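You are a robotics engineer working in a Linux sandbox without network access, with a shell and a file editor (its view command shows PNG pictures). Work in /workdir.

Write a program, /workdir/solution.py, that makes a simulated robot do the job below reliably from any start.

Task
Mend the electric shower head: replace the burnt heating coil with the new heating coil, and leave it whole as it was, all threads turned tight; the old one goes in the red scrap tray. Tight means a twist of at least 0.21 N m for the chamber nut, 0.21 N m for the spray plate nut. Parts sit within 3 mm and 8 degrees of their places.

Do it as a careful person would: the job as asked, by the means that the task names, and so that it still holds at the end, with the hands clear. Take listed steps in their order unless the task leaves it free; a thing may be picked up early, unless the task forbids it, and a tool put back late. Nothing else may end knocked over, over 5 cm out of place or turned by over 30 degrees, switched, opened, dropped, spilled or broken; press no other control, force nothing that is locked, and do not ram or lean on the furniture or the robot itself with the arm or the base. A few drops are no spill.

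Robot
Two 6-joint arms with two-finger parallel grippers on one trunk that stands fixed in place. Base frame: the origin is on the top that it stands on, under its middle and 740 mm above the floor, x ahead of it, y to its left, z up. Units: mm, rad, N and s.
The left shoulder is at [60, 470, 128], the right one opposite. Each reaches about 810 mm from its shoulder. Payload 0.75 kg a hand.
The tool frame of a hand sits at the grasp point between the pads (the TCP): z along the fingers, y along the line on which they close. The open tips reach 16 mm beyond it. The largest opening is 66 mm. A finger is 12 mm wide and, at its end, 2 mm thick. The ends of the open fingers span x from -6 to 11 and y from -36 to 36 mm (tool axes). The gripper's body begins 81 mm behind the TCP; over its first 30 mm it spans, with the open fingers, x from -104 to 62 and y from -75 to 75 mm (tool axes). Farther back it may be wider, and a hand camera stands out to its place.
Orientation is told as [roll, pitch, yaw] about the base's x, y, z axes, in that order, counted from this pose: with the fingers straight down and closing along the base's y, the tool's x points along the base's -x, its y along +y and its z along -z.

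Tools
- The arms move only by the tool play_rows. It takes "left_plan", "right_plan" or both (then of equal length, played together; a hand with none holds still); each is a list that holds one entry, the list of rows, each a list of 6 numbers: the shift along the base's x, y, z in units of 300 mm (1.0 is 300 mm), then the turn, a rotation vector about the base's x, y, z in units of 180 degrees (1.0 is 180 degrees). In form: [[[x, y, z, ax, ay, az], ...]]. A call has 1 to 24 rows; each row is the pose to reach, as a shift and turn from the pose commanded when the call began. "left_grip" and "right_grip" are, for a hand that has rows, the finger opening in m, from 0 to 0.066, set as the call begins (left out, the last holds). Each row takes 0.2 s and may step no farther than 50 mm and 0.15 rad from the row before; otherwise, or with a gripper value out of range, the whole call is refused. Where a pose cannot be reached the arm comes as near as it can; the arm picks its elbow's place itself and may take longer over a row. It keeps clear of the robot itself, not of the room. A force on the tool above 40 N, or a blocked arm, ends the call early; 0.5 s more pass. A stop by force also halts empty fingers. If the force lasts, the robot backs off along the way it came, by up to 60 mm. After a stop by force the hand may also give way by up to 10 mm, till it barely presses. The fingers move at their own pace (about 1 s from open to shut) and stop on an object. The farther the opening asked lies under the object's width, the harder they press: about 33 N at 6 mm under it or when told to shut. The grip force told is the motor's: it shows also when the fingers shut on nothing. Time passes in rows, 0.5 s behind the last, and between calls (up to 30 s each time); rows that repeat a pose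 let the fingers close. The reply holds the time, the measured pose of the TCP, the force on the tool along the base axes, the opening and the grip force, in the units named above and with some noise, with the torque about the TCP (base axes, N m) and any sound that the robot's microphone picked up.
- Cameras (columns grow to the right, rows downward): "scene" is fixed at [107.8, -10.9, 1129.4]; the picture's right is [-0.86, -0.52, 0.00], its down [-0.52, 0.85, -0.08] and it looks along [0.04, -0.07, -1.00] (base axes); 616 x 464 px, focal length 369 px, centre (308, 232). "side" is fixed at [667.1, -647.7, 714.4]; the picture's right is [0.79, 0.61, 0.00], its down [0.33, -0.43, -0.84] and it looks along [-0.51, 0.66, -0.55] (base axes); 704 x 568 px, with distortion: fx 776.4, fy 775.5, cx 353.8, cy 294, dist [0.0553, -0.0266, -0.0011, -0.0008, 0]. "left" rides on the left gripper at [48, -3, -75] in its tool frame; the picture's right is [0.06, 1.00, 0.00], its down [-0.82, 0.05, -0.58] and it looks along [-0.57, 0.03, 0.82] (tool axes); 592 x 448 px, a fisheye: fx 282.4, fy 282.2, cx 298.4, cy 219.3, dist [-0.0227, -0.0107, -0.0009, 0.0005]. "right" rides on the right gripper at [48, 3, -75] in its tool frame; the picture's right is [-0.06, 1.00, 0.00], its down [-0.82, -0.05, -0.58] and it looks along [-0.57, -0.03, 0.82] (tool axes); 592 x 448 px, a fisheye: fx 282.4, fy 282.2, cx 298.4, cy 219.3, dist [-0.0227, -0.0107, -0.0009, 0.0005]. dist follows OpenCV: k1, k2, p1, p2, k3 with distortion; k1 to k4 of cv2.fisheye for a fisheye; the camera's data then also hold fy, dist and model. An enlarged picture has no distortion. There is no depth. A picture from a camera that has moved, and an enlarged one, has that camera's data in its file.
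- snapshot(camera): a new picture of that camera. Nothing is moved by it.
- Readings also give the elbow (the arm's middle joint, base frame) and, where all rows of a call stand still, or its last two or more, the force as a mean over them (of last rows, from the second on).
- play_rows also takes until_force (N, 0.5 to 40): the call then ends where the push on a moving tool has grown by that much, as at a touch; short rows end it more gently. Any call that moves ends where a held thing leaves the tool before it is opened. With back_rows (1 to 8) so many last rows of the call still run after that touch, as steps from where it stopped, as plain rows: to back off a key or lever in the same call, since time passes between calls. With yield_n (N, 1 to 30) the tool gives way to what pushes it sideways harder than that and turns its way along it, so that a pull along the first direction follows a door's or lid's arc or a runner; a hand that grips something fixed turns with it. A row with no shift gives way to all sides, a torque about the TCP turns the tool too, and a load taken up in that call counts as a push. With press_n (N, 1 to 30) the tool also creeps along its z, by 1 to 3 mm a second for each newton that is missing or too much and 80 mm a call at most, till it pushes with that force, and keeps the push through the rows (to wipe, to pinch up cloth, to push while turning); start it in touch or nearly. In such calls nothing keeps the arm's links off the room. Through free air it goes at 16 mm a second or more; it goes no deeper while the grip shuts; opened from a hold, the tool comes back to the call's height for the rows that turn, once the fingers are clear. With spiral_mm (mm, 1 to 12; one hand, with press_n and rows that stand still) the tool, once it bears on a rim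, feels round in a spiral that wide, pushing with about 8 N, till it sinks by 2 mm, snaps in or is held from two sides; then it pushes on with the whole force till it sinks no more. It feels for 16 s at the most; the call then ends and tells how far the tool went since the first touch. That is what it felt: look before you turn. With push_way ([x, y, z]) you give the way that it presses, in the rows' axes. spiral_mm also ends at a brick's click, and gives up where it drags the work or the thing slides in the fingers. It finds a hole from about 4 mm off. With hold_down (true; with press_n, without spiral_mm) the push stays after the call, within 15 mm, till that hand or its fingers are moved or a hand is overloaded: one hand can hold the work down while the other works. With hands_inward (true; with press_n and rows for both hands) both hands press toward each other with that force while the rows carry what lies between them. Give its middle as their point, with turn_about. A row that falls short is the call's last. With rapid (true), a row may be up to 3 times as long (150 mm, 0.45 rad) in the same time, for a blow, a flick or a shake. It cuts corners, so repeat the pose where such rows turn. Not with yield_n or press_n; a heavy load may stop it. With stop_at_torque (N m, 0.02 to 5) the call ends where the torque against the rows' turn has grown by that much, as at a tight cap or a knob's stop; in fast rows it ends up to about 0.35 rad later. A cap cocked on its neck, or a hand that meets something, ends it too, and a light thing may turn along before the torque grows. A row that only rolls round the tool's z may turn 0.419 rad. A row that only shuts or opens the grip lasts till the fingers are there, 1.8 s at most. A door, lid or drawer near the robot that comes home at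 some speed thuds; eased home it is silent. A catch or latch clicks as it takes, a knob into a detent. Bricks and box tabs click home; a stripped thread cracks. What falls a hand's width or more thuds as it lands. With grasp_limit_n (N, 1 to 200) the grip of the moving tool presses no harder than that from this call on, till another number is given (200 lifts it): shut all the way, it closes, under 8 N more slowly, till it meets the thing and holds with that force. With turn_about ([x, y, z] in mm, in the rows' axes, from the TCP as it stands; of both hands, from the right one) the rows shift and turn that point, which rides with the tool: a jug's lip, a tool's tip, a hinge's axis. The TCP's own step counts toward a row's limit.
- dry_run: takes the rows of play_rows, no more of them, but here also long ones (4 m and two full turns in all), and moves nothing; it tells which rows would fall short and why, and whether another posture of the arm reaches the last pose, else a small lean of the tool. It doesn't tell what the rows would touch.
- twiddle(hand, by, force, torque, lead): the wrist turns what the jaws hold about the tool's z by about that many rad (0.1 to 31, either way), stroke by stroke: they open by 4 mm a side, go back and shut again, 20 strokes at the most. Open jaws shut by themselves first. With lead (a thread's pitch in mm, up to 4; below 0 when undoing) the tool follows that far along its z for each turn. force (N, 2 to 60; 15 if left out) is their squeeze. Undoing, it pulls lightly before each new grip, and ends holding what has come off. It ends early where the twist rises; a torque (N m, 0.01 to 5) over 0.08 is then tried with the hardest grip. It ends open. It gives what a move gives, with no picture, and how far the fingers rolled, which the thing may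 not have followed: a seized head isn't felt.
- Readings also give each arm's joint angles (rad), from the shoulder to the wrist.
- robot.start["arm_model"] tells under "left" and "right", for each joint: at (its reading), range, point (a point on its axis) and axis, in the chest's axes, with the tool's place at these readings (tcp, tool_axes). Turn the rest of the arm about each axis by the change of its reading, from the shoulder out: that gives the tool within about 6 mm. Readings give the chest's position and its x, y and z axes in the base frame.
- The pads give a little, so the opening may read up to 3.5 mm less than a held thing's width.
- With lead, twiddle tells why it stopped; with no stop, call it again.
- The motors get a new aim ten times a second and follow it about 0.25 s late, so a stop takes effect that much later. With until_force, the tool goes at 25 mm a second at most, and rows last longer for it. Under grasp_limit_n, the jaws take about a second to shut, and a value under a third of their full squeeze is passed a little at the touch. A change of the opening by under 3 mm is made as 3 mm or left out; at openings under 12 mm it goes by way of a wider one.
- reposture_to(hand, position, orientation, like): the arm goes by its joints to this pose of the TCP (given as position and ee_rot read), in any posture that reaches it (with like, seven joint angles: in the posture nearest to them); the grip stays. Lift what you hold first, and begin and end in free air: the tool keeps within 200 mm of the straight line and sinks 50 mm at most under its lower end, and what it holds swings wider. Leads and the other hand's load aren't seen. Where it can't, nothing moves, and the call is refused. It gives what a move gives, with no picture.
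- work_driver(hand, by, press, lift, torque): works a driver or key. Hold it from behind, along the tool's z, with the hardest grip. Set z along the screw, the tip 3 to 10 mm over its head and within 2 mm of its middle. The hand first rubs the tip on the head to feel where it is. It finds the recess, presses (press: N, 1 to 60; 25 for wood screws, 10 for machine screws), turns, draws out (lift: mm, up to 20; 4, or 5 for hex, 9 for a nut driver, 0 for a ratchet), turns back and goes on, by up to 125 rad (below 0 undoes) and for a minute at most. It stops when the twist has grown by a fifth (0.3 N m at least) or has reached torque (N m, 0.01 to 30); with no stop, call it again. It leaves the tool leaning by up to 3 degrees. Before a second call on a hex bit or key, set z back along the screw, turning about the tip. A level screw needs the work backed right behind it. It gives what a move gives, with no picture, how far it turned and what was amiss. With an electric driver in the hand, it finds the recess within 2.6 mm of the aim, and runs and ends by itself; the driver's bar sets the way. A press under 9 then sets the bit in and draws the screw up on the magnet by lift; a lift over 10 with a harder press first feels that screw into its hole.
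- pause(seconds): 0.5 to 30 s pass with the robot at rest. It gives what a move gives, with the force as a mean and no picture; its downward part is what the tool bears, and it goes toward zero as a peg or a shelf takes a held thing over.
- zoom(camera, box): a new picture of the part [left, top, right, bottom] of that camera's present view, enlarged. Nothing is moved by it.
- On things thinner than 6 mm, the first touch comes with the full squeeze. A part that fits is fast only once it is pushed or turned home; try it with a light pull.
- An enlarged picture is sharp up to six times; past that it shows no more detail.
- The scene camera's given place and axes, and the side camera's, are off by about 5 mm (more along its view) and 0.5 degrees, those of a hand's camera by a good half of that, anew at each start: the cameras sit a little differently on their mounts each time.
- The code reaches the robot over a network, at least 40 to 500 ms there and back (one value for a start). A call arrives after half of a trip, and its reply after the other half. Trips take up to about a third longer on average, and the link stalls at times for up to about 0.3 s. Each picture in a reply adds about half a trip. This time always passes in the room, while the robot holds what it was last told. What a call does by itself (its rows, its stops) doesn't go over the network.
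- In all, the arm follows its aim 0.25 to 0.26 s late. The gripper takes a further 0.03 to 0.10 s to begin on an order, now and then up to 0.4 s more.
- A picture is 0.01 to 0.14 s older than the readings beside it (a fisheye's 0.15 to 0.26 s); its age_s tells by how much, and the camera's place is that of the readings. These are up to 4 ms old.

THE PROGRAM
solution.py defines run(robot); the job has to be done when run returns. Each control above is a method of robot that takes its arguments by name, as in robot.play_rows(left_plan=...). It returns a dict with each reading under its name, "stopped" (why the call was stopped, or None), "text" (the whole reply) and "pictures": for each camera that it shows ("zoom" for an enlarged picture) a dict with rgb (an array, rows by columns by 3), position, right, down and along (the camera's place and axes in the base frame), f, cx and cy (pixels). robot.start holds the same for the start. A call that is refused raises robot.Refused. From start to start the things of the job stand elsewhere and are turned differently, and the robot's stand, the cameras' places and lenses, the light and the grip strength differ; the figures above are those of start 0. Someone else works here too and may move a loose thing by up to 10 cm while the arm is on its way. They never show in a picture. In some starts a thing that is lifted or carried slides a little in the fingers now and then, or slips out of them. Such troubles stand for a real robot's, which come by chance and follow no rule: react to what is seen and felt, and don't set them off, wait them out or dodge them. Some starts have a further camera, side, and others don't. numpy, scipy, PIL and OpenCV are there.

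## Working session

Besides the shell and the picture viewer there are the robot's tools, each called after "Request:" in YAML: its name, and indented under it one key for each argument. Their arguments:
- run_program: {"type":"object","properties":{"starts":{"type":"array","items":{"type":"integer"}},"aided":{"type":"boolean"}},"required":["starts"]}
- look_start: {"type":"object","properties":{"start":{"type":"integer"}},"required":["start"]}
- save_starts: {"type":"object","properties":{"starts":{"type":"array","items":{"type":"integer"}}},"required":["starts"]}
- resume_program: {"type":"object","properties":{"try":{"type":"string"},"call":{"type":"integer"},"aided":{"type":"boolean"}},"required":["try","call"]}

Start 0 reads:
time_s: 0.0
left_position: [248.4, 374.2, 342.8]
left_ee_rot: [0.007, 0.009, -0.004]
left_force: [-0.1, -0.2, -0.3]
left_ft_torque: [-0.02, 0.03, -0.03]
left_width: 66.0
left_gripper_force: 0.2
left_joint angles: [0.471, -0.405, 0.0, 1.581, -0.002, 1.976, 0.468]
left_elbow: [4.3, 499.0, 426.7]
right_position: [300.8, -469.4, 325.1]
right_ee_rot: [0.0, 0.012, -0.002]
right_force: [1.2, 0.2, 0.8]
right_ft_torque: [-0.02, -0.01, 0.0]
right_width: 66.0
right_gripper_force: 0.0
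right_joint angles: [0.002, -0.333, 0.0, 1.587, 0.0, 1.902, 0.002]
right_elbow: [18.0, -470.1, 431.0]
chest position: [0.0, 0.0, 128.0]
chest axes: [[1.0, 0.0, 0.0], [0.0, 1.0, 0.0], [0.0, 0.0, 1.0]]
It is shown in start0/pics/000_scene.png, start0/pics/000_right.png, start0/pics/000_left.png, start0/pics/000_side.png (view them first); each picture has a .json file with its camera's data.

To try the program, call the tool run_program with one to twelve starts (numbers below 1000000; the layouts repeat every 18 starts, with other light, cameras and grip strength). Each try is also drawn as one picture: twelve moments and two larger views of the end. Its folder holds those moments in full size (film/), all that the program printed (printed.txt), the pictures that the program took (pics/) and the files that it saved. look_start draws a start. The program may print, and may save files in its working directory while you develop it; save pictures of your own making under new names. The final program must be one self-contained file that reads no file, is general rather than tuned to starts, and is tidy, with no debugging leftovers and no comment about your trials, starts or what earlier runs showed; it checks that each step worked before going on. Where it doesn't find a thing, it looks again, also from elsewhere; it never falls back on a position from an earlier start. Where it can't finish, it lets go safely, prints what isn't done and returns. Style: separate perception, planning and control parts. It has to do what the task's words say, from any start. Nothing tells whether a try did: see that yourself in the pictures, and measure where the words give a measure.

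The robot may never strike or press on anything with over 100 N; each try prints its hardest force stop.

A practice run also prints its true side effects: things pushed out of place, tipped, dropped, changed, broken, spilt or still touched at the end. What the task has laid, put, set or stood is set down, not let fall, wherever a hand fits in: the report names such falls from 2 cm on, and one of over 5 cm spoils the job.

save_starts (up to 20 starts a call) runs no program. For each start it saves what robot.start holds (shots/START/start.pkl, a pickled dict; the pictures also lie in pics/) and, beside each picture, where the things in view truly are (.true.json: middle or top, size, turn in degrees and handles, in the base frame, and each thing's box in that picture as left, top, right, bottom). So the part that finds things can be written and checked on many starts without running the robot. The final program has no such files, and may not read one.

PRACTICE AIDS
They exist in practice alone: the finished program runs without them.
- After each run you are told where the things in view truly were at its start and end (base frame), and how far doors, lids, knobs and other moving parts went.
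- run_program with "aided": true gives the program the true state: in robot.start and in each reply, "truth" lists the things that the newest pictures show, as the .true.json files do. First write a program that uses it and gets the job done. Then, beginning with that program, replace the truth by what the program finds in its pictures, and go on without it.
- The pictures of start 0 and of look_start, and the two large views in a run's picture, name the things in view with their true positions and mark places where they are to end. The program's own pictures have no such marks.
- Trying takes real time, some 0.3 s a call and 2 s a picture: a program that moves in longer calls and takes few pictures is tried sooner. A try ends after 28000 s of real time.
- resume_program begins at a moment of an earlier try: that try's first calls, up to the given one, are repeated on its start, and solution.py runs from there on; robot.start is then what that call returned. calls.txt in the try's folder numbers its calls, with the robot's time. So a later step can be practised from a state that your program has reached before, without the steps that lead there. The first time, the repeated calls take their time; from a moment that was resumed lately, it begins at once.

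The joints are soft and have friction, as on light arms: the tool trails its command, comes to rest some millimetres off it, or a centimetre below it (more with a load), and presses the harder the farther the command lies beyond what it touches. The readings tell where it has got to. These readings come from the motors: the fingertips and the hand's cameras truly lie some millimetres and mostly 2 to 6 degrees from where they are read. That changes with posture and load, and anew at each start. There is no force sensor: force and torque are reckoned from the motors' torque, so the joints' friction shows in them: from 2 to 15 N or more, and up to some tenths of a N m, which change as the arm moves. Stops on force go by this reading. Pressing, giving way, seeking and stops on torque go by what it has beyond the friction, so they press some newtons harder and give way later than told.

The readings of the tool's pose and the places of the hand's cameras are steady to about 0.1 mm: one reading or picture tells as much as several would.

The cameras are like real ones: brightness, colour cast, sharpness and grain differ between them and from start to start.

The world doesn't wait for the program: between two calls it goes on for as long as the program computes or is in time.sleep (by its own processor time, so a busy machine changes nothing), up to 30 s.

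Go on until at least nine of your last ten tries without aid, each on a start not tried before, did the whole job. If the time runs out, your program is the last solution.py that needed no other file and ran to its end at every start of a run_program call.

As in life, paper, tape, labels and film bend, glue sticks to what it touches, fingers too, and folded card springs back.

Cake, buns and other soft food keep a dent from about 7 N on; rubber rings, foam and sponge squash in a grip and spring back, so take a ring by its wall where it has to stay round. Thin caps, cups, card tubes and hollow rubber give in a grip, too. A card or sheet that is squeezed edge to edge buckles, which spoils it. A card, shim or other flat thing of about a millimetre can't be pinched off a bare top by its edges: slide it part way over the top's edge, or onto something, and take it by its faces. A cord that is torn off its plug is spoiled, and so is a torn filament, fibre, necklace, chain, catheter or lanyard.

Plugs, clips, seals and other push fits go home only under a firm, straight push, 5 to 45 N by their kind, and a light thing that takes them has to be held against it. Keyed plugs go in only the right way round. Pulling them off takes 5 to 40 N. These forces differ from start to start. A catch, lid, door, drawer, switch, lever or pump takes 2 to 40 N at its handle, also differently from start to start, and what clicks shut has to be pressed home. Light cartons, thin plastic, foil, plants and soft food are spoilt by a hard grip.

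```bash
cd /workdir; ls -laR . | head -50; cat start0/pics/*.json; nproc; free -g; python3 -V
```

```text
.:
total 16
drwxr-xr-x  4 agent agent 4096 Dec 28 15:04 .
drwxr-xr-x 22 root  root  4096 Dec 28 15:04 ..
drwxr-xr-x  2 agent agent 4096 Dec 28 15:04 pics
drwxr-xr-x  3 agent agent 4096 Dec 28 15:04 start0

./pics:
total 8
drwxr-xr-x 2 agent agent 4096 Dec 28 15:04 .
drwxr-xr-x 4 agent agent 4096 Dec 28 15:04 ..

./start0:
total 12
drwxr-xr-x 3 agent agent 4096 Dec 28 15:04 .
drwxr-xr-x 4 agent agent 4096 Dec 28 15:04 ..
drwxr-xr-x 2 agent agent 4096 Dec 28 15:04 pics

./start0/pics:
total 2004
drwxr-xr-x 2 agent agent   4096 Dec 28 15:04 .
drwxr-xr-x 3 agent agent   4096 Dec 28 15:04 ..
-rw-r--r-- 1 agent agent    273 Jan  1  1970 000_left.json
-rw-r--r-- 1 agent agent 425307 Jan  1  1970 000_left.png
-rw-r--r-- 1 agent agent    276 Jan  1  1970 000_right.json
-rw-r--r-- 1 agent agent 381525 Jan  1  1970 000_right.png
-rw-r--r-- 1 agent agent    196 Jan  1  1970 000_scene.json
-rw-r--r-- 1 agent agent 482884 Jan  1  1970 000_scene.png
-rw-r--r-- 1 agent agent    274 Jan  1  1970 000_side.json
-rw-r--r-- 1 agent agent 733009 Jan  1  1970 000_side.png
{"position": [201.8, 370.7, 418.7], "right": [-0.0571, 0.9984, 0.0063], "down": [0.8216, 0.0434, 0.5684], "along": [0.5672, 0.0377, -0.8227], "f": 282.4, "cx": 298.4, "cy": 219.3, "fy": 282.2, "dist": [-0.0227, -0.0107, -0.0009, 0.0005], "model": "fisheye", "age_s": 0.195}{"position": [254.4, -466.2, 401.3], "right": [0.0607, 0.9981, -0.0014], "down": [0.8234, -0.0493, 0.5654], "along": [0.5643, -0.0355, -0.8248], "f": 282.4, "cx": 298.4, "cy": 219.3, "fy": 282.2, "dist": [-0.0227, -0.0107, -0.0009, 0.0005], "model": "fisheye", "age_s": 0.237}{"position": [107.8, -10.9, 1129.4], "right": [-0.8552, -0.5184, 0.0], "down":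 [-0.5166, 0.8522, -0.0829], "along": [0.043, -0.0709, -0.9966], "f": 369.3, "cx": 308.0, "cy": 232.0, "age_s": 0.108}{"position": [667.1, -647.7, 714.4], "right": [0.7906, 0.6124, 0.0], "down": [0.3339, -0.431, -0.8383], "along": [-0.5133, 0.6627, -0.5452], "f": 776.4, "cx": 353.8, "cy": 294.0, "fy": 775.5, "dist": [0.0553, -0.0266, -0.0011, -0.0008, 0], "model": "radial", "age_s": 0.126}2
               total        used        free      shared  buff/cache   available
Mem:               3           0           3           0           0           3
Swap:              0           0           0
Python 3.13.15
```

View /workdir/start0/pics/000_scene.png

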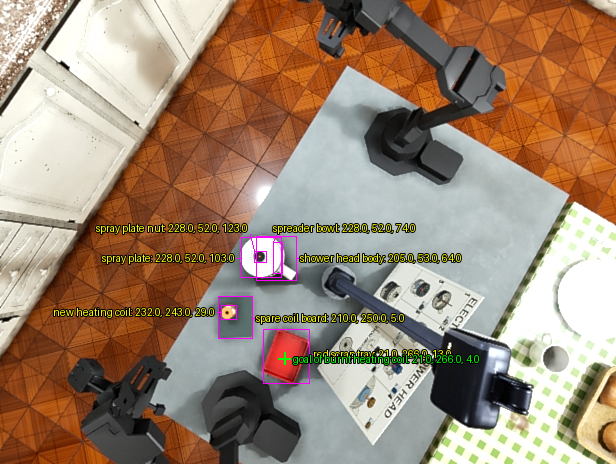

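View /workdir/start0/pics/000_side.png

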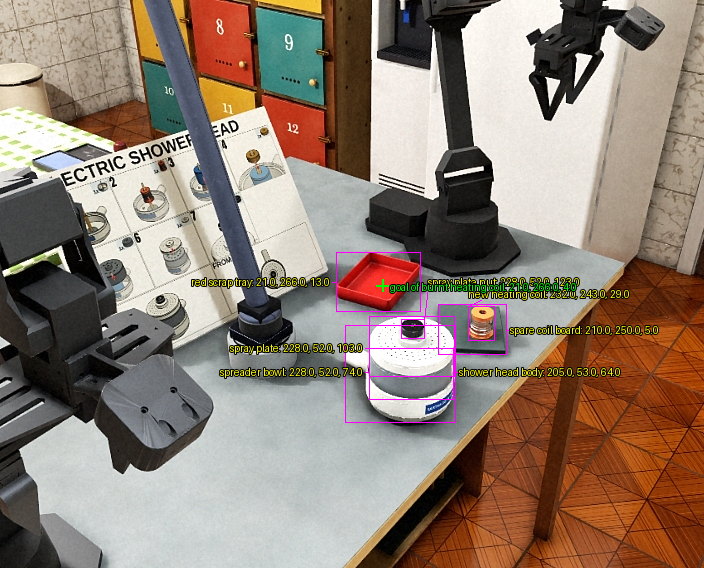

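View /workdir/start0/pics/000_left.png

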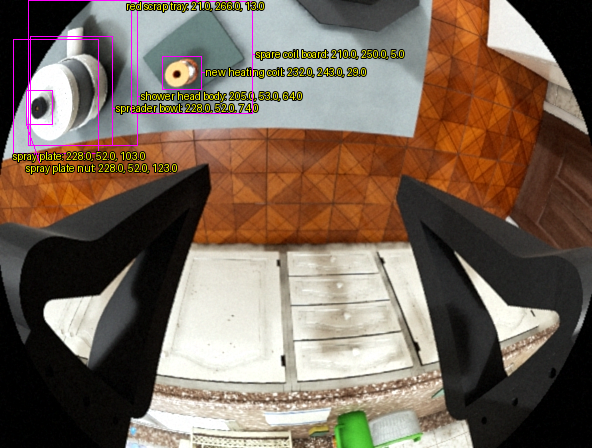

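View /workdir/start0/pics/000_right.png

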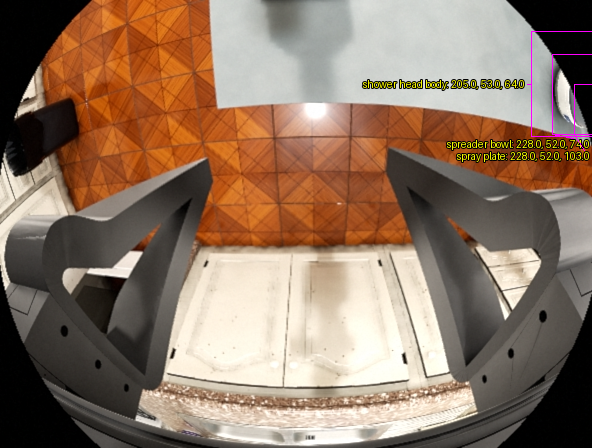

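Request:
save_starts:
  starts: [0,1,2,3,4,5,6,7,8,9,10,11,12,13,14,15,16,17]

```text
shots/0: start.pkl, pics/000_scene.true.json, pics/000_right.true.json, pics/000_left.true.json, pics/000_side.true.json
shots/1: start.pkl, pics/000_scene.true.json, pics/000_right.true.json, pics/000_left.true.json, pics/000_side.true.json
shots/2: start.pkl, pics/000_scene.true.json, pics/000_right.true.json, pics/000_left.true.json, pics/000_side.true.json
shots/3: start.pkl, pics/000_scene.true.json, pics/000_right.true.json, pics/000_left.true.json, pics/000_side.true.json
shots/4: start.pkl, pics/000_scene.true.json, pics/000_right.true.json, pics/000_left.true.json, pics/000_side.true.json
shots/5: start.pkl, pics/000_scene.true.json, pics/000_right.true.json, pics/000_left.true.json, pics/000_side.true.json
shots/6: start.pkl, pics/000_scene.true.json, pics/000_right.true.json, pics/000_left.true.json, pics/000_side.true.json
shots/7: start.pkl, pics/000_scene.true.json, pics/000_right.true.json, pics/000_left.true.json, pics/000_side.true.json
shots/8: start.pkl, pics/000_scene.true.json, pics/000_right.true.json, pics/000_left.true.json, pics/000_side.true.json
shots/9: start.pkl, pics/000_scene.true.json, pics/000_right.true.json, pics/000_left.true.json, pics/000_side.true.json
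shots/10: start.pkl, pics/000_scene.true.json, pics/000_right.true.json, pics/000_left.true.json, pics/000_side.true.json
shots/11: start.pkl, pics/000_scene.true.json, pics/000_right.true.json, pics/000_left.true.json, pics/000_side.true.json
shots/12: start.pkl, pics/000_scene.true.json, pics/000_right.true.json, pics/000_left.true.json, pics/000_side.true.json
shots/13: start.pkl, pics/000_scene.true.json, pics/000_right.true.json, pics/000_left.true.json, pics/000_side.true.json
shots/14: start.pkl, pics/000_scene.true.json, pics/000_right.true.json, pics/000_left.true.json, pics/000_side.true.json
shots/15: start.pkl, pics/000_scene.true.json, pics/000_right.true.json, pics/000_left.true.json, pics/000_side.true.json
shots/16: start.pkl, pics/000_scene.true.json, pics/000_right.true.json, pics/000_left.true.json, pics/000_side.true.json
shots/17: start.pkl, pics/000_scene.true.json, pics/000_right.true.json, pics/000_left.true.json, pics/000_side.true.json
```

```bash
cd /workdir; ls shots shots/0 shots/0/* pics| head -80; cat shots/0/pics/*.true.json
```

```text
shots/0/start.pkl

pics:

shots:
0
1
10
11
12
13
14
15
16
17
2
3
4
5
6
7
8
9

shots/0:
pics
start.pkl

shots/0/pics:
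000_left.json
000_left.png
000_left.true.json
000_right.json
000_right.png
000_right.true.json
000_scene.json
000_scene.png
000_scene.true.json
000_side.json
000_side.png
000_side.true.json
{"time_s": 0.0, "things": [{"name": "shower head body", "centre": [205.0, 53.0, 64.0], "size": [120.0, 166.0, 128.0], "yaw": 88.0, "tilt": 0, "foot_top_z": [0.0, 128.0], "box": [28, 0, 137, 145]}, {"name": "spreader bowl", "centre": [228.0, 52.0, 74.0], "size": [110.0, 110.0, 55.0], "yaw": 88.0, "tilt": 0, "foot_top_z": [46.0, 101.0], "box": [30, 36, 112, 145]}, {"name": "spray plate", "centre": [228.0, 52.0, 103.0], "size": [110.0, 110.0, 26.0], "yaw": 88.0, "tilt": 0, "foot_top_z": [90.0, 116.0], "box": [13, 39, 98, 153]}, {"name": "new heating coil", "centre": [232.0, 243.0, 29.0], "size": [38.0, 36.0, 40.0], "yaw": 145.0, "tilt": 0, "foot_top_z": [9.0, 49.0], "box": [162, 56, 201, 89]}, {"name": "spray plate nut", "centre": [228.0, 52.0, 123.0], "size": [30.0, 29.0, 14.0], "yaw": 88.0, "tilt": 0, "foot_top_z": [116.0, 130.0], "box": [26, 90, 52, 124]}, {"name": "scrap tray", "top": [21.0, 266.0, 4.0], "size": [124.0, 94.0], "yaw": 100.0}, {"name": "spare coil board", "centre": [210.0, 250.0, 5.0], "size": [120.0, 100.0, 9.0], "yaw": 123.0, "tilt": 0, "foot_top_z": [0.0, 9.0], "box": [131, 1, 252, 113]}, {"name": "red scrap tray", "centre": [21.0, 266.0, 13.0], "size": [130.0, 100.0, 25.0], "yaw": 100.0, "tilt": 0, "foot_top_z": [0.0, 25.0], "box": [126, -85, 267, -5]}]}{"time_s": 0.0, "things": [{"name": "shower head body", "centre": [205.0, 53.0, 64.0], "size": [120.0, 166.0, 128.0], "yaw": 88.0, "tilt": 0, "foot_top_z": [0.0, 128.0], "box": [531, 31, 595, 136]}, {"name": "spreader bowl", "centre": [228.0, 52.0, 74.0], "size": [110.0, 110.0, 55.0], "yaw": 88.0, "tilt": 0, "foot_top_z":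 [46.0, 101.0], "box": [552, 54, 595, 134]}, {"name": "spray plate", "centre": [228.0, 52.0, 103.0], "size": [110.0, 110.0, 26.0], "yaw": 88.0, "tilt": 0, "foot_top_z": [90.0, 116.0], "box": [574, 84, 595, 134]}, {"name": "new heating coil", "centre": [232.0, 243.0, 29.0], "size": [38.0, 36.0, 40.0], "yaw": 145.0, "tilt": 0, "foot_top_z": [9.0, 49.0]}, {"name": "spray plate nut", "centre": [228.0, 52.0, 123.0], "size": [30.0, 29.0, 14.0], "yaw": 88.0, "tilt": 0, "foot_top_z": [116.0, 130.0]}, {"name": "scrap tray", "top": [21.0, 266.0, 4.0], "size": [124.0, 94.0], "yaw": 100.0}, {"name": "spare coil board", "centre": [210.0, 250.0, 5.0], "size": [120.0, 100.0, 9.0], "yaw": 123.0, "tilt": 0, "foot_top_z": [0.0, 9.0]}, {"name": "red scrap tray", "centre": [21.0, 266.0, 13.0], "size": [130.0, 100.0, 25.0], "yaw": 100.0, "tilt": 0, "foot_top_z": [0.0, 25.0]}]}{"time_s": 0.0, "things": [{"name": "shower head body", "centre": [205.0, 53.0, 64.0], "size": [120.0, 166.0, 128.0], "yaw": 88.0, "tilt": 0, "foot_top_z": [0.0, 128.0], "box": [256, 236, 296, 280]}, {"name": "spreader bowl", "centre": [228.0, 52.0, 74.0], "size": [110.0, 110.0, 55.0], "yaw": 88.0, "tilt": 0, "foot_top_z": [46.0, 101.0], "box": [273, 242, 282, 273]}, {"name": "spray plate", "centre": [228.0, 52.0, 103.0], "size": [110.0, 110.0, 26.0], "yaw": 88.0, "tilt": 0, "foot_top_z": [90.0, 116.0], "box": [241, 237, 281, 277]}, {"name": "new heating coil", "centre": [232.0, 243.0, 29.0], "size": [38.0, 36.0, 40.0], "yaw": 145.0, "tilt": 0, "foot_top_z": [9.0, 49.0], "box": [221, 305, 236, 319]}, {"name": "spray plate nut", "centre": [228.0, 52.0, 123.0], "size": [30.0, 29.0, 14.0], "yaw": 88.0, "tilt": 0, "foot_top_z": [116.0, 130.0], "box": [254, 251, 266, 262]}, {"name": "scrap tray", "top": [21.0, 266.0, 4.0], "size":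 [124.0, 94.0], "yaw": 100.0}, {"name": "spare coil board", "centre": [210.0, 250.0, 5.0], "size": [120.0, 100.0, 9.0], "yaw": 123.0, "tilt": 0, "foot_top_z": [0.0, 9.0], "box": [218, 296, 252, 338]}, {"name": "red scrap tray", "centre": [21.0, 266.0, 13.0], "size": [130.0, 100.0, 25.0], "yaw": 100.0, "tilt": 0, "foot_top_z": [0.0, 25.0], "box": [263, 329, 309, 383]}]}{"time_s": 0.0, "things": [{"name": "shower head body", "centre": [205.0, 53.0, 64.0], "size": [120.0, 166.0, 128.0], "yaw": 88.0, "tilt": 0, "foot_top_z": [0.0, 128.0], "box": [345, 325, 455, 422]}, {"name": "spreader bowl", "centre": [228.0, 52.0, 74.0], "size": [110.0, 110.0, 55.0], "yaw": 88.0, "tilt": 0, "foot_top_z": [46.0, 101.0], "box": [369, 348, 453, 399]}, {"name": "spray plate", "centre": [228.0, 52.0, 103.0], "size": [110.0, 110.0, 26.0], "yaw": 88.0, "tilt": 0, "foot_top_z": [90.0, 116.0], "box": [369, 316, 454, 376]}, {"name": "new heating coil", "centre": [232.0, 243.0, 29.0], "size": [38.0, 36.0, 40.0], "yaw": 145.0, "tilt": 0, "foot_top_z": [9.0, 49.0], "box": [468, 306, 494, 340]}, {"name": "spray plate nut", "centre": [228.0, 52.0, 123.0], "size": [30.0, 29.0, 14.0], "yaw": 88.0, "tilt": 0, "foot_top_z": [116.0, 130.0], "box": [401, 319, 424, 338]}, {"name": "scrap tray", "top": [21.0, 266.0, 4.0], "size": [124.0, 94.0], "yaw": 100.0}, {"name": "spare coil board", "centre": [210.0, 250.0, 5.0], "size": [120.0, 100.0, 9.0], "yaw": 123.0, "tilt": 0, "foot_top_z": [0.0, 9.0], "box": [438, 304, 506, 354]}, {"name": "red scrap tray", "centre": [21.0, 266.0, 13.0], "size": [130.0, 100.0, 25.0], "yaw": 100.0, "tilt": 0, "foot_top_z": [0.0, 25.0], "box": [336, 252, 420, 311]}]}
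```

```bash
cd /workdir; cat > /tmp/a.py <<'E'
import pickle, json, glob, numpy as np
from PIL import Image
s=pickle.load(open('shots/0/start.pkl','rb'))
for k,v in s.items():
    if k=='pictures': 
        for c,p in v.items(): print(c,{a:(b if a!='rgb' else b.shape) for a,b in p.items()})
    else: print(k,repr(v))
for i in range(18):
    s=pickle.load(open(f'shots/{i}/start.pkl','rb'))
    t=json.load(open(f'shots/{i}/pics/000_scene.true.json'))
    print('----',i,list(s['pictures']), s['pictures']['scene']['position'], s['pictures']['scene']['rgb'].shape, s['pictures']['scene']['f'],s['left_position'],s['right_position'],s['chest position'])
    for th in t['things']:
        print('  ',th['name'],th.get('centre',th.get('top')),th['size'],th['yaw'],th.get('foot_top_z'))
E
python3 /tmp/a.py
```

```text
stopped None
text 'time_s: 0.0\nleft_position: [248.4, 374.2, 342.8]\nleft_ee_rot: [0.007, 0.009, -0.004]\nleft_force: [-0.1, -0.2, -0.3]\nleft_ft_torque: [-0.02, 0.03, -0.03]\nleft_width: 66.0\nleft_gripper_force: 0.2\nleft_joint angles: [0.471, -0.405, 0.0, 1.581, -0.002, 1.976, 0.468]\nleft_elbow: [4.3, 499.0, 426.7]\nright_position: [300.8, -469.4, 325.1]\nright_ee_rot: [0.0, 0.012, -0.002]\nright_force: [1.2, 0.2, 0.8]\nright_ft_torque: [-0.02, -0.01, 0.0]\nright_width: 66.0\nright_gripper_force: 0.0\nright_joint angles: [0.002, -0.333, 0.0, 1.587, 0.0, 1.902, 0.002]\nright_elbow: [18.0, -470.1, 431.0]\nchest position: [0.0, 0.0, 128.0]\nchest axes: [[1.0, 0.0, 0.0], [0.0, 1.0, 0.0], [0.0, 0.0, 1.0]]'
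time_s 0.0
left_position [248.4, 374.2, 342.8]
left_ee_rot [0.007, 0.009, -0.004]
left_force [-0.1, -0.2, -0.3]
left_ft_torque [-0.02, 0.03, -0.03]
left_width 66.0
left_gripper_force 0.2
left_joint angles [0.471, -0.405, 0.0, 1.581, -0.002, 1.976, 0.468]
left_elbow [4.3, 499.0, 426.7]
right_position [300.8, -469.4, 325.1]
right_ee_rot [0.0, 0.012, -0.002]
right_force [1.2, 0.2, 0.8]
right_ft_torque [-0.02, -0.01, 0.0]
right_width 66.0
right_gripper_force 0.0
right_joint angles [0.002, -0.333, 0.0, 1.587, 0.0, 1.902, 0.002]
right_elbow [18.0, -470.1, 431.0]
chest position [0.0, 0.0, 128.0]
chest axes [[1.0, 0.0, 0.0], [0.0, 1.0, 0.0], [0.0, 0.0, 1.0]]
scene {'position': array([ 107.8,  -10.9, 1129.4]), 'right': array([-0.8552, -0.5184,  0.    ]), 'down': array([-0.5166,  0.8522, -0.0829]), 'along': array([ 0.043 , -0.0709, -0.9966]), 'f': 369.3, 'cx': 308.0, 'cy': 232.0, 'age_s': 0.108, 'rgb': (464, 616, 3)}
right {'position': array([ 254.4, -466.2,  401.3]), 'right': array([ 0.0607,  0.9981, -0.0014]), 'down': array([ 0.8234, -0.0493,  0.5654]), 'along': array([ 0.5643, -0.0355, -0.8248]), 'f': 282.4, 'cx': 298.4, 'cy': 219.3, 'fy': 282.2, 'dist': array([-0.0227, -0.0107, -0.0009,  0.0005]), 'model': 'fisheye', 'age_s': 0.237, 'rgb': (448, 592, 3)}
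left {'position': array([201.8, 370.7, 418.7]), 'right': array([-0.0571,  0.9984,  0.0063]), 'down': array([0.8216, 0.0434, 0.5684]), 'along': array([ 0.5672,  0.0377, -0.8227]), 'f': 282.4, 'cx': 298.4, 'cy': 219.3, 'fy': 282.2, 'dist': array([-0.0227, -0.0107, -0.0009,  0.0005]), 'model': 'fisheye', 'age_s': 0.195, 'rgb': (448, 592, 3)}
side {'position': array([ 667.1, -647.7,  714.4]), 'right': array([0.7906, 0.6124, 0.    ]), 'down': array([ 0.3339, -0.431 , -0.8383]), 'along': array([-0.5133,  0.6627, -0.5452]), 'f': 776.4, 'cx': 353.8, 'cy': 294.0, 'fy': 775.5, 'dist': array([ 0.0553, -0.0266, -0.0011, -0.0008,  0.    ]), 'model': 'radial', 'age_s': 0.126, 'rgb': (568, 704, 3)}
arm_model {'left': {'at': [0.47194, -0.40457, 0.00017, 1.58092, -0.00157, 1.97659, 0.4674], 'range': [[-3.05433, 3.05433], [-1.81514, 1.22173], [0.0, 0.0], [0.03491, 3.10669], [-3.05433, 3.05433], [-1.8326, 2.19911], [-3.05433, 3.05433]], 'point': [[60.0, 470.0, -48.0], [60.0, 470.0, 0.0], [60.0, 470.0, 0.0], [3.6, 498.8, 299.3], [168.0, 414.9, 376.1], [250.3, 372.9, 414.5], [249.3, 373.6, 309.8]], 'axis': [[0.0, 0.0, -1.0], [0.4546, 0.8907, 0.0], [0.0, 0.0, 0.0], [0.4546, 0.8907, 0.0], [-0.8223, 0.4197, -0.3843], [0.4541, 0.891, 0.0014], [0.0094, -0.0064, 0.9999]], 'slides': [False, False, False, False, False, False, False], 'tcp': [248.5, 374.2, 214.8], 'tool_axes': [[-1.0, 0.0031, 0.0087], [0.0032, 1.0, 0.0063], [-0.0086, 0.0064, -0.9999]]}, 'right': {'at': [0.00192, -0.33266, 0.0, 1.58563, -0.00017, 1.90171, 0.00262], 'range': [[-3.05433, 3.05433], [-1.81514, 1.22173], [0.0, 0.0], [0.03491, 3.10669], [-3.05433, 3.05433], [-1.8326, 2.19911], [-3.05433, 3.05433]], 'point': [[60.0, -470.0, -48.0], [60.0, -470.0, 0.0], [60.0, -470.0, 0.0], [18.3, -470.1, 303.0], [208.3, -469.7, 365.5], [303.3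, -469.5, 396.8], [301.9, -469.5, 292.1]], 'axis': [[0.0, 0.0, 1.0], [-0.002, 1.0, 0.0], [0.0, 0.0, 0.0], [-0.002, 1.0, 0.0], [0.9499, 0.0019, 0.3125], [-0.0019, 1.0, -0.0002], [-0.013, -0.0003, -0.9999]], 'slides': [False, False, False, False, False, False, False], 'tcp': [300.8, -469.6, 197.1], 'tool_axes': [[-0.9999, 0.0015, 0.0122], [0.0015, 1.0, -0.0003], [-0.0122, -0.0003, -0.9999]]}}
---- 0 ['scene', 'right', 'left', 'side'] [ 107.8  -10.9 1129.4] (464, 616, 3) 369.3 [248.4, 374.2, 342.8] [300.8, -469.4, 325.1] [0.0, 0.0, 128.0]
   shower head body [205.0, 53.0, 64.0] [120.0, 166.0, 128.0] 88.0 [0.0, 128.0]
   spreader bowl [228.0, 52.0, 74.0] [110.0, 110.0, 55.0] 88.0 [46.0, 101.0]
   spray plate [228.0, 52.0, 103.0] [110.0, 110.0, 26.0] 88.0 [90.0, 116.0]
   new heating coil [232.0, 243.0, 29.0] [38.0, 36.0, 40.0] 145.0 [9.0, 49.0]
   spray plate nut [228.0, 52.0, 123.0] [30.0, 29.0, 14.0] 88.0 [116.0, 130.0]
   scrap tray [21.0, 266.0, 4.0] [124.0, 94.0] 100.0 None
   spare coil board [210.0, 250.0, 5.0] [120.0, 100.0, 9.0] 123.0 [0.0, 9.0]
   red scrap tray [21.0, 266.0, 13.0] [130.0, 100.0, 25.0] 100.0 [0.0, 25.0]
---- 1 ['scene', 'right', 'left', 'side'] [-156.7  193.3  992.7] (464, 616, 3) 545.9 [371.6, 318.3, 260.4] [348.7, -57.7, 257.8] [0.2, -0.1, 127.9]
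   shower head body [124.0, 131.0, 64.0] [120.0, 166.0, 128.0] -97.0 [0.0, 128.0]
   spreader bowl [101.0, 134.0, 74.0] [110.0, 110.0, 55.0] -97.0 [46.0, 101.0]
   spray plate [101.0, 134.0, 103.0] [110.0, 110.0, 26.0] -97.0 [90.0, 116.0]
   new heating coil [88.0, -242.0, 29.0] [38.0, 36.0, 40.0] 135.0 [9.0, 49.0]
   spray plate nut [101.0, 134.0, 123.0] [30.0, 29.0, 14.0] -97.0 [116.0, 130.0]
   scrap tray [215.0, -243.0, 4.0] [124.0, 94.0] -104.0 None
   shower head leaflet [439.0, 50.0, 133.0] [420.0, 193.0, 265.0] -103.0 [0.0, 265.0]
   red scrap tray [215.0, -243.0, 13.0] [130.0, 100.0, 25.0] -104.0 [0.0, 25.0]
   spare coil board [57.0, -195.0, 5.0] [120.0, 100.0, 9.0] -59.0 [0.0, 9.0]
---- 2 ['scene', 'right', 'left', 'side'] [-189.3 -125.8 1066.1] (464, 616, 3) 531.7 [300.7, 470.4, 324.8] [246.4, -337.7, 373.5] [0.0, -0.1, 128.1]
   shower head body [157.0, 13.0, 64.0] [120.0, 166.0, 128.0] -75.0 [0.0, 128.0]
   spreader bowl [135.0, 7.0, 74.0] [110.0, 110.0, 55.0] -75.0 [46.0, 101.0]
   spray plate [135.0, 7.0, 103.0] [110.0, 110.0, 26.0] -75.0 [90.0, 116.0]
   new heating coil [30.0, -317.0, 17.0] [38.0, 36.0, 40.0] 170.0 [-7.0, 42.0]
   spray plate nut [135.0, 7.0, 123.0] [30.0, 29.0, 14.0] -75.0 [116.0, 130.0]
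   scrap tray [234.0, -273.0, 4.0] [124.0, 94.0] -101.0 None
   red scrap tray [234.0, -273.0, 13.0] [130.0, 100.0, 25.0] -101.0 [0.0, 25.0]
   shower head leaflet [442.0, -99.0, 133.0] [420.0, 193.0, 265.0] -91.0 [0.0, 265.0]
   spare coil board [71.0, -230.0, 5.0] [120.0, 100.0, 9.0] -108.0 [0.0, 9.0]
---- 3 ['scene', 'right', 'left', 'side'] [-150.2  150.5 1042. ] (464, 616, 3) 437.6 [288.8, 302.1, 310.7] [300.5, -469.4, 325.0] [0.0, -0.1, 128.0]
   shower head body [66.0, 145.0, 64.0] [120.0, 166.0, 128.0] -103.0 [0.0, 128.0]
   spreader bowl [44.0, 150.0, 74.0] [110.0, 110.0, 55.0] -103.0 [46.0, 101.0]
   spray plate [44.0, 150.0, 103.0] [110.0, 110.0, 26.0] -103.0 [90.0, 116.0]
   new heating coil [74.0, -270.0, 29.0] [38.0, 36.0, 40.0] -75.0 [9.0, 49.0]
   spray plate nut [44.0, 150.0, 123.0] [30.0, 29.0, 14.0] -103.0 [116.0, 130.0]
   scrap tray [235.0, -245.0, 4.0] [124.0, 94.0] -95.0 None
   red scrap tray [235.0, -245.0, 13.0] [130.0, 100.0, 25.0] -95.0 [0.0, 25.0]
   shower head leaflet [452.0, 7.0, 133.0] [420.0, 193.0, 265.0] -79.0 [0.0, 265.0]
---- 4 ['scene', 'right', 'left', 'side'] [-66.8 -47.  981.8] (464, 616, 3) 637.4 [309.9, 169.3, 260.0] [335.3, -108.0, 258.8] [0.1, -0.1, 128.0]
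   shower head body [165.0, 115.0, 64.0] [120.0, 166.0, 128.0] -56.0 [0.0, 128.0]
   spreader bowl [146.0, 102.0, 74.0] [110.0, 110.0, 55.0] -56.0 [46.0, 101.0]
   spray plate [146.0, 102.0, 103.0] [110.0, 110.0, 26.0] -56.0 [90.0, 116.0]
   new heating coil [59.0, -136.0, 29.0] [38.0, 36.0, 40.0] -122.0 [9.0, 49.0]
   spray plate nut [146.0, 102.0, 123.0] [30.0, 29.0, 14.0] -56.0 [116.0, 130.0]
   scrap tray [222.0, -216.0, 4.0] [124.0, 94.0] -87.0 None
   shower head leaflet [412.0, -14.0, 133.0] [420.0, 193.0, 265.0] -87.0 [0.0, 265.0]
   red scrap tray [222.0, -216.0, 13.0] [130.0, 100.0, 25.0] -87.0 [0.0, 25.0]
   spare coil board [83.0, -172.0, 5.0] [120.0, 100.0, 9.0] -107.0 [0.0, 9.0]
---- 5 ['scene', 'right', 'left', 'side'] [-187.4 -135.5 1102.3] (464, 616, 3) 453.0 [300.5, 470.5, 325.1] [344.4, -465.8, 338.9] [-0.2, -0.0, 128.0]
   shower head body [160.0, -22.0, 64.0] [120.0, 166.0, 128.0] -91.0 [0.0, 128.0]
   spreader bowl [137.0, -22.0, 74.0] [110.0, 110.0, 55.0] -91.0 [46.0, 101.0]
   spray plate [137.0, -22.0, 103.0] [110.0, 110.0, 26.0] -91.0 [90.0, 116.0]
   new heating coil [11.0, -281.0, 29.0] [38.0, 36.0, 40.0] 168.0 [9.0, 49.0]
   spray plate nut [137.0, -22.0, 123.0] [30.0, 29.0, 14.0] -91.0 [116.0, 130.0]
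   scrap tray [202.0, -253.0, 4.0] [124.0, 94.0] -85.0 None
   red scrap tray [202.0, -253.0, 13.0] [130.0, 100.0, 25.0] -85.0 [0.0, 25.0]
---- 6 ['scene', 'right', 'left', 'side'] [-344.5  114.6 1406.2] (464, 616, 3) 637.4 [300.5, 470.3, 324.9] [296.0, -446.2, 330.8] [0.1, 0.0, 127.9]
   shower head body [178.0, -30.0, 64.0] [120.0, 166.0, 128.0] -126.0 [0.0, 128.0]
   spreader bowl [159.0, -17.0, 74.0] [110.0, 110.0, 55.0] -126.0 [46.0, 101.0]
   spray plate [159.0, -17.0, 103.0] [110.0, 110.0, 26.0] -126.0 [90.0, 116.0]
   new heating coil [12.0, -241.0, 25.0] [38.0, 36.0, 40.0] -90.0 [0.0, 50.0]
   spray plate nut [159.0, -17.0, 123.0] [30.0, 29.0, 14.0] -126.0 [116.0, 130.0]
   scrap tray [257.0, -274.0, 4.0] [124.0, 94.0] -104.0 None
   red scrap tray [257.0, -274.0, 13.0] [130.0, 100.0, 25.0] -104.0 [0.0, 25.0]
   spare coil board [77.0, -283.0, 5.0] [120.0, 100.0, 9.0] -90.0 [0.0, 9.0]
---- 7 ['scene', 'right', 'left', 'side'] [ 502.2   19.4 1098.2] (464, 616, 3) 637.4 [264.9, 379.5, 327.1] [300.8, -470.0, 325.5] [-0.0, 0.0, 127.9]
   shower head body [203.0, 68.0, 64.0] [120.0, 166.0, 128.0] 110.0 [0.0, 128.0]
   spreader bowl [225.0, 76.0, 74.0] [110.0, 110.0, 55.0] 110.0 [46.0, 101.0]
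   spray plate [225.0, 76.0, 103.0] [110.0, 110.0, 26.0] 110.0 [90.0, 116.0]
   new heating coil [232.0, 254.0, 29.0] [38.0, 36.0, 40.0] -76.0 [9.0, 49.0]
   spray plate nut [225.0, 76.0, 123.0] [30.0, 29.0, 14.0] 110.0 [116.0, 130.0]
   scrap tray [35.0, 303.0, 4.0] [124.0, 94.0] 90.0 None
   spare coil board [187.0, 279.0, 5.0] [120.0, 100.0, 9.0] 79.0 [0.0, 9.0]
   red scrap tray [35.0, 303.0, 13.0] [130.0, 100.0, 25.0] 90.0 [0.0, 25.0]
---- 8 ['scene', 'right', 'left', 'side'] [-95.3  60.8 962.1] (464, 616, 3) 632.5 [324.3, 139.2, 259.4] [274.2, -90.2, 295.5] [0.1, -0.0, 127.9]
   shower head body [177.0, 107.0, 64.0] [120.0, 166.0, 128.0] -63.0 [0.0, 128.0]
   spreader bowl [157.0, 96.0, 74.0] [110.0, 110.0, 55.0] -63.0 [46.0, 101.0]
   spray plate [157.0, 96.0, 103.0] [110.0, 110.0, 26.0] -63.0 [90.0, 116.0]
   new heating coil [17.0, -149.0, 25.0] [38.0, 36.0, 40.0] 35.0 [-3.0, 52.0]
   spray plate nut [157.0, 96.0, 123.0] [30.0, 29.0, 14.0] -63.0 [116.0, 130.0]
   scrap tray [251.0, -237.0, 4.0] [124.0, 94.0] -81.0 None
   shower head leaflet [460.0, 94.0, 133.0] [420.0, 193.0, 265.0] -75.0 [0.0, 265.0]
   red scrap tray [251.0, -237.0, 13.0] [130.0, 100.0, 25.0] -81.0 [0.0, 25.0]
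   spare coil board [59.0, -224.0, 5.0] [120.0, 100.0, 9.0] -111.0 [0.0, 9.0]
---- 9 ['scene', 'right', 'left', 'side'] [-127.1  238.2 1083.4] (464, 616, 3) 511.0 [397.2, 470.3, 302.3] [357.3, -387.9, 307.8] [-0.0, -0.1, 127.9]
   shower head body [189.0, 14.0, 64.0] [120.0, 166.0, 128.0] -58.0 [0.0, 128.0]
   spreader bowl [170.0, 2.0, 74.0] [110.0, 110.0, 55.0] -58.0 [46.0, 101.0]
   spray plate [170.0, 2.0, 103.0] [110.0, 110.0, 26.0] -58.0 [90.0, 116.0]
   new heating coil [82.0, -212.0, 29.0] [38.0, 36.0, 40.0] -77.0 [9.0, 49.0]
   spray plate nut [170.0, 2.0, 123.0] [30.0, 29.0, 14.0] -58.0 [116.0, 130.0]
   scrap tray [226.0, -216.0, 4.0] [124.0, 94.0] -118.0 None
   red scrap tray [226.0, -216.0, 13.0] [130.0, 100.0, 25.0] -118.0 [0.0, 25.0]
   shower head leaflet [452.0, 87.0, 133.0] [420.0, 193.0, 265.0] -79.0 [0.0, 265.0]
---- 10 ['scene', 'right', 'left', 'side'] [-167.1  307.  1052.6] (464, 616, 3) 566.5 [300.1, 470.0, 325.1] [309.3, -341.7, 353.2] [0.1, 0.1, 128.1]
   shower head body [176.0, 40.0, 64.0] [120.0, 166.0, 128.0] -64.0 [0.0, 128.0]
   spreader bowl [155.0, 30.0, 74.0] [110.0, 110.0, 55.0] -64.0 [46.0, 101.0]
   spray plate [155.0, 30.0, 103.0] [110.0, 110.0, 26.0] -64.0 [90.0, 116.0]
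   new heating coil [41.0, -314.0, 29.0] [38.0, 36.0, 40.0] 28.0 [9.0, 49.0]
   spray plate nut [155.0, 30.0, 123.0] [30.0, 29.0, 14.0] -64.0 [116.0, 130.0]
   scrap tray [215.0, -277.0, 4.0] [124.0, 94.0] -86.0 None
   red scrap tray [215.0, -277.0, 13.0] [130.0, 100.0, 25.0] -86.0 [0.0, 25.0]
   spare coil board [41.0, -261.0, 5.0] [120.0, 100.0, 9.0] -101.0 [0.0, 9.0]
---- 11 ['scene', 'right', 'left', 'side'] [-295.2   31.3 1286.1] (464, 616, 3) 637.4 [266.5, 111.7, 286.8] [329.6, -125.0, 258.6] [-0.2, 0.2, 127.9]
   shower head body [160.0, 100.0, 64.0] [120.0, 166.0, 128.0] -70.0 [0.0, 128.0]
   spreader bowl [138.0, 92.0, 74.0] [110.0, 110.0, 55.0] -70.0 [46.0, 101.0]
   spray plate [138.0, 92.0, 103.0] [110.0, 110.0, 26.0] -70.0 [90.0, 116.0]
   new heating coil [14.0, -250.0, 25.0] [38.0, 36.0, 40.0] 84.0 [-1.0, 51.0]
   spray plate nut [138.0, 92.0, 123.0] [30.0, 29.0, 14.0] -70.0 [116.0, 130.0]
   scrap tray [234.0, -221.0, 4.0] [124.0, 94.0] -64.0 None
   shower head leaflet [449.0, 60.0, 133.0] [420.0, 193.0, 265.0] -86.0 [0.0, 265.0]
   red scrap tray [234.0, -221.0, 13.0] [130.0, 100.0, 25.0] -64.0 [0.0, 25.0]
   spare coil board [77.0, -266.0, 5.0] [120.0, 100.0, 9.0] -108.0 [0.0, 9.0]
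---- 12 ['scene', 'right', 'left', 'side'] [-84.  -89.  988.8] (464, 616, 3) 637.4 [348.2, 56.1, 258.2] [272.7, -225.2, 325.4] [0.1, 0.1, 128.0]
   shower head body [193.0, 19.0, 64.0] [120.0, 166.0, 128.0] -124.0 [0.0, 128.0]
   spreader bowl [174.0, 32.0, 74.0] [110.0, 110.0, 55.0] -124.0 [46.0, 101.0]
   spray plate [174.0, 32.0, 103.0] [110.0, 110.0, 26.0] -124.0 [90.0, 116.0]
   new heating coil [20.0, -262.0, 29.0] [38.0, 36.0, 40.0] 94.0 [9.0, 49.0]
   spray plate nut [174.0, 32.0, 123.0] [30.0, 29.0, 14.0] -124.0 [116.0, 130.0]
   scrap tray [266.0, -220.0, 4.0] [124.0, 94.0] -74.0 None
   shower head leaflet [449.0, 46.0, 133.0] [420.0, 193.0, 265.0] -91.0 [0.0, 265.0]
   red scrap tray [266.0, -220.0, 13.0] [130.0, 100.0, 25.0] -74.0 [0.0, 25.0]
   spare coil board [13.0, -197.0, 5.0] [120.0, 100.0, 9.0] -110.0 [0.0, 9.0]
---- 13 ['scene', 'right', 'left', 'side'] [ 508.7 -186.9 1092. ] (464, 616, 3) 637.4 [304.7, 322.9, 260.8] [301.0, -470.5, 325.1] [0.1, 0.2, 127.8]
   shower head body [190.0, 9.0, 64.0] [120.0, 166.0, 128.0] 128.0 [0.0, 128.0]
   spreader bowl [208.0, 23.0, 74.0] [110.0, 110.0, 55.0] 128.0 [46.0, 101.0]
   spray plate [208.0, 23.0, 103.0] [110.0, 110.0, 26.0] 128.0 [90.0, 116.0]
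   new heating coil [208.0, 249.0, 29.0] [38.0, 36.0, 40.0] 141.0 [9.0, 49.0]
   spray plate nut [208.0, 23.0, 123.0] [30.0, 29.0, 14.0] 128.0 [116.0, 130.0]
   scrap tray [9.0, 274.0, 4.0] [124.0, 94.0] 83.0 None
   spare coil board [237.0, 283.0, 5.0] [120.0, 100.0, 9.0] 74.0 [0.0, 9.0]
   red scrap tray [9.0, 274.0, 13.0] [130.0, 100.0, 25.0] 83.0 [0.0, 25.0]
---- 14 ['scene', 'right', 'left', 'side'] [-171.3   98.1 1145.4] (464, 616, 3) 425.6 [324.0, 427.8, 316.3] [300.9, -470.1, 325.0] [0.0, -0.1, 127.9]
   shower head body [74.0, 142.0, 64.0] [120.0, 166.0, 128.0] -99.0 [0.0, 128.0]
   spreader bowl [52.0, 145.0, 74.0] [110.0, 110.0, 55.0] -99.0 [46.0, 101.0]
   spray plate [52.0, 145.0, 103.0] [110.0, 110.0, 26.0] -99.0 [90.0, 116.0]
   new heating coil [84.0, -239.0, 25.0] [38.0, 36.0, 40.0] 96.0 [-1.0, 52.0]
   spray plate nut [52.0, 145.0, 123.0] [30.0, 29.0, 14.0] -99.0 [116.0, 130.0]
   scrap tray [232.0, -218.0, 4.0] [124.0, 94.0] -85.0 None
   red scrap tray [232.0, -218.0, 13.0] [130.0, 100.0, 25.0] -85.0 [0.0, 25.0]
---- 15 ['scene', 'right', 'left', 'side'] [-81.5  65.  991.8] (464, 616, 3) 612.3 [279.4, 73.0, 292.1] [304.2, -179.0, 259.6] [-0.1, -0.1, 128.1]
   shower head body [165.0, 36.0, 64.0] [120.0, 166.0, 128.0] -121.0 [0.0, 128.0]
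   spreader bowl [146.0, 47.0, 74.0] [110.0, 110.0, 55.0] -121.0 [46.0, 101.0]
   spray plate [146.0, 47.0, 103.0] [110.0, 110.0, 26.0] -121.0 [90.0, 116.0]
   new heating coil [12.0, -178.0, 29.0] [38.0, 36.0, 40.0] 39.0 [9.0, 49.0]
   spray plate nut [146.0, 47.0, 123.0] [30.0, 29.0, 14.0] -121.0 [116.0, 130.0]
   scrap tray [218.0, -235.0, 4.0] [124.0, 94.0] -93.0 None
   shower head leaflet [422.0, 38.0, 133.0] [420.0, 193.0, 265.0] -101.0 [0.0, 265.0]
   red scrap tray [218.0, -235.0, 13.0] [130.0, 100.0, 25.0] -93.0 [0.0, 25.0]
   spare coil board [21.0, -215.0, 5.0] [120.0, 100.0, 9.0] -73.0 [0.0, 9.0]
---- 16 ['scene', 'right', 'left', 'side'] [-219.4  -37.8 1061.2] (464, 616, 3) 565.6 [396.2, 470.4, 254.4] [393.3, -368.2, 260.4] [0.1, 0.0, 127.8]
   shower head body [161.0, 33.0, 64.0] [120.0, 166.0, 128.0] -44.0 [0.0, 128.0]
   spreader bowl [145.0, 16.0, 74.0] [110.0, 110.0, 55.0] -44.0 [46.0, 101.0]
   spray plate [145.0, 16.0, 103.0] [110.0, 110.0, 26.0] -44.0 [90.0, 116.0]
   new heating coil [26.0, -224.0, 29.0] [38.0, 36.0, 40.0] -92.0 [9.0, 49.0]
   spray plate nut [145.0, 16.0, 123.0] [30.0, 29.0, 14.0] -44.0 [116.0, 130.0]
   scrap tray [228.0, -221.0, 4.0] [124.0, 94.0] -95.0 None
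   red scrap tray [228.0, -221.0, 13.0] [130.0, 100.0, 25.0] -95.0 [0.0, 25.0]
   shower head leaflet [434.0, -51.0, 133.0] [420.0, 193.0, 265.0] -100.0 [0.0, 265.0]
   lantern post board [365.0, 490.0, -184.0] [240.0, 300.0, 22.0] -90.0 [-195.0, -173.0]
---- 17 ['scene', 'right', 'left', 'side'] [ 418.5   48.  1120.1] (464, 616, 3) 567.9 [298.4, 293.7, 351.3] [300.7, -470.0, 325.3] [0.0, -0.0, 127.9]
   shower head body [202.0, 1.0, 64.0] [120.0, 166.0, 128.0] 112.0 [0.0, 128.0]
   spreader bowl [223.0, 10.0, 74.0] [110.0, 110.0, 55.0] 112.0 [46.0, 101.0]
   spray plate [223.0, 10.0, 103.0] [110.0, 110.0, 26.0] 112.0 [90.0, 116.0]
   new heating coil [165.0, 170.0, 17.0] [38.0, 36.0, 40.0] 132.0 [-7.0, 42.0]
   spray plate nut [223.0, 10.0, 123.0] [30.0, 29.0, 14.0] 112.0 [116.0, 130.0]
   scrap tray [25.0, 286.0, 4.0] [124.0, 94.0] 81.0 None
   spare coil board [215.0, 262.0, 5.0] [120.0, 100.0, 9.0] 116.0 [0.0, 9.0]
   red scrap tray [25.0, 286.0, 13.0] [130.0, 100.0, 25.0] 81.0 [0.0, 25.0]
```

```bash
cd /workdir; mkdir -p v; cat > /tmp/m.py <<'E'
from PIL import Image, ImageDraw
for cam in ['scene','side']:
  for k in range(3):
    ims=[Image.open(f'shots/{i}/pics/000_{cam}.png') for i in range(k*6,k*6+6)]
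    w,h=ims[0].size
    M=Image.new('RGB',(w*3,h*2))
    for j,im in enumerate(ims):
        im=im.convert('RGB'); ImageDraw.Draw(im).text((5,5),str(k*6+j),fill=(255,0,255))
        M.paste(im,((j%3)*w,(j//3)*h))
    M.save(f'v/{cam}{k}.png')
E
python3 /tmp/m.py; cat shots/2/pics/000_scene.true.json
```

```text
{"time_s": 0.0, "things": [{"name": "shower head body", "centre": [157.0, 13.0, 64.0], "size": [120.0, 166.0, 128.0], "yaw": -75.0, "tilt": 0, "foot_top_z": [0.0, 128.0], "box": [259, 234, 318, 314]}, {"name": "spreader bowl", "centre": [135.0, 7.0, 74.0], "size": [110.0, 110.0, 55.0], "yaw": -75.0, "tilt": 0, "foot_top_z": [46.0, 101.0], "box": [261, 280, 316, 307]}, {"name": "spray plate", "centre": [135.0, 7.0, 103.0], "size": [110.0, 110.0, 26.0], "yaw": -75.0, "tilt": 0, "foot_top_z": [90.0, 116.0], "box": [259, 245, 316, 301]}, {"name": "new heating coil", "centre": [30.0, -317.0, 17.0], "size": [38.0, 36.0, 40.0], "yaw": 170.0, "tilt": 93, "foot_top_z": [-7.0, 42.0], "box": [420, 367, 448, 395]}, {"name": "spray plate nut", "centre": [135.0, 7.0, 123.0], "size": [30.0, 29.0, 14.0], "yaw": -75.0, "tilt": 0, "foot_top_z": [116.0, 130.0], "box": [279, 259, 295, 276]}, {"name": "scrap tray", "top": [234.0, -273.0, 4.0], "size": [124.0, 94.0], "yaw": -101.0}, {"name": "red scrap tray", "centre": [234.0, -273.0, 13.0], "size": [130.0, 100.0, 25.0], "yaw": -101.0, "tilt": 0, "foot_top_z": [0.0, 25.0], "box": [393, 246, 469, 314]}, {"name": "shower head leaflet", "centre": [442.0, -99.0, 133.0], "size": [420.0, 193.0, 265.0], "yaw": -91.0, "tilt": 0, "foot_top_z": [0.0, 265.0], "box": [273, 60, 507, 240]}, {"name": "spare coil board", "centre": [71.0, -230.0, 5.0], "size": [120.0, 100.0, 9.0], "yaw": -108.0, "tilt": 0, "foot_top_z": [0.0, 9.0], "box": [355, 313, 432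, 388]}]}
```

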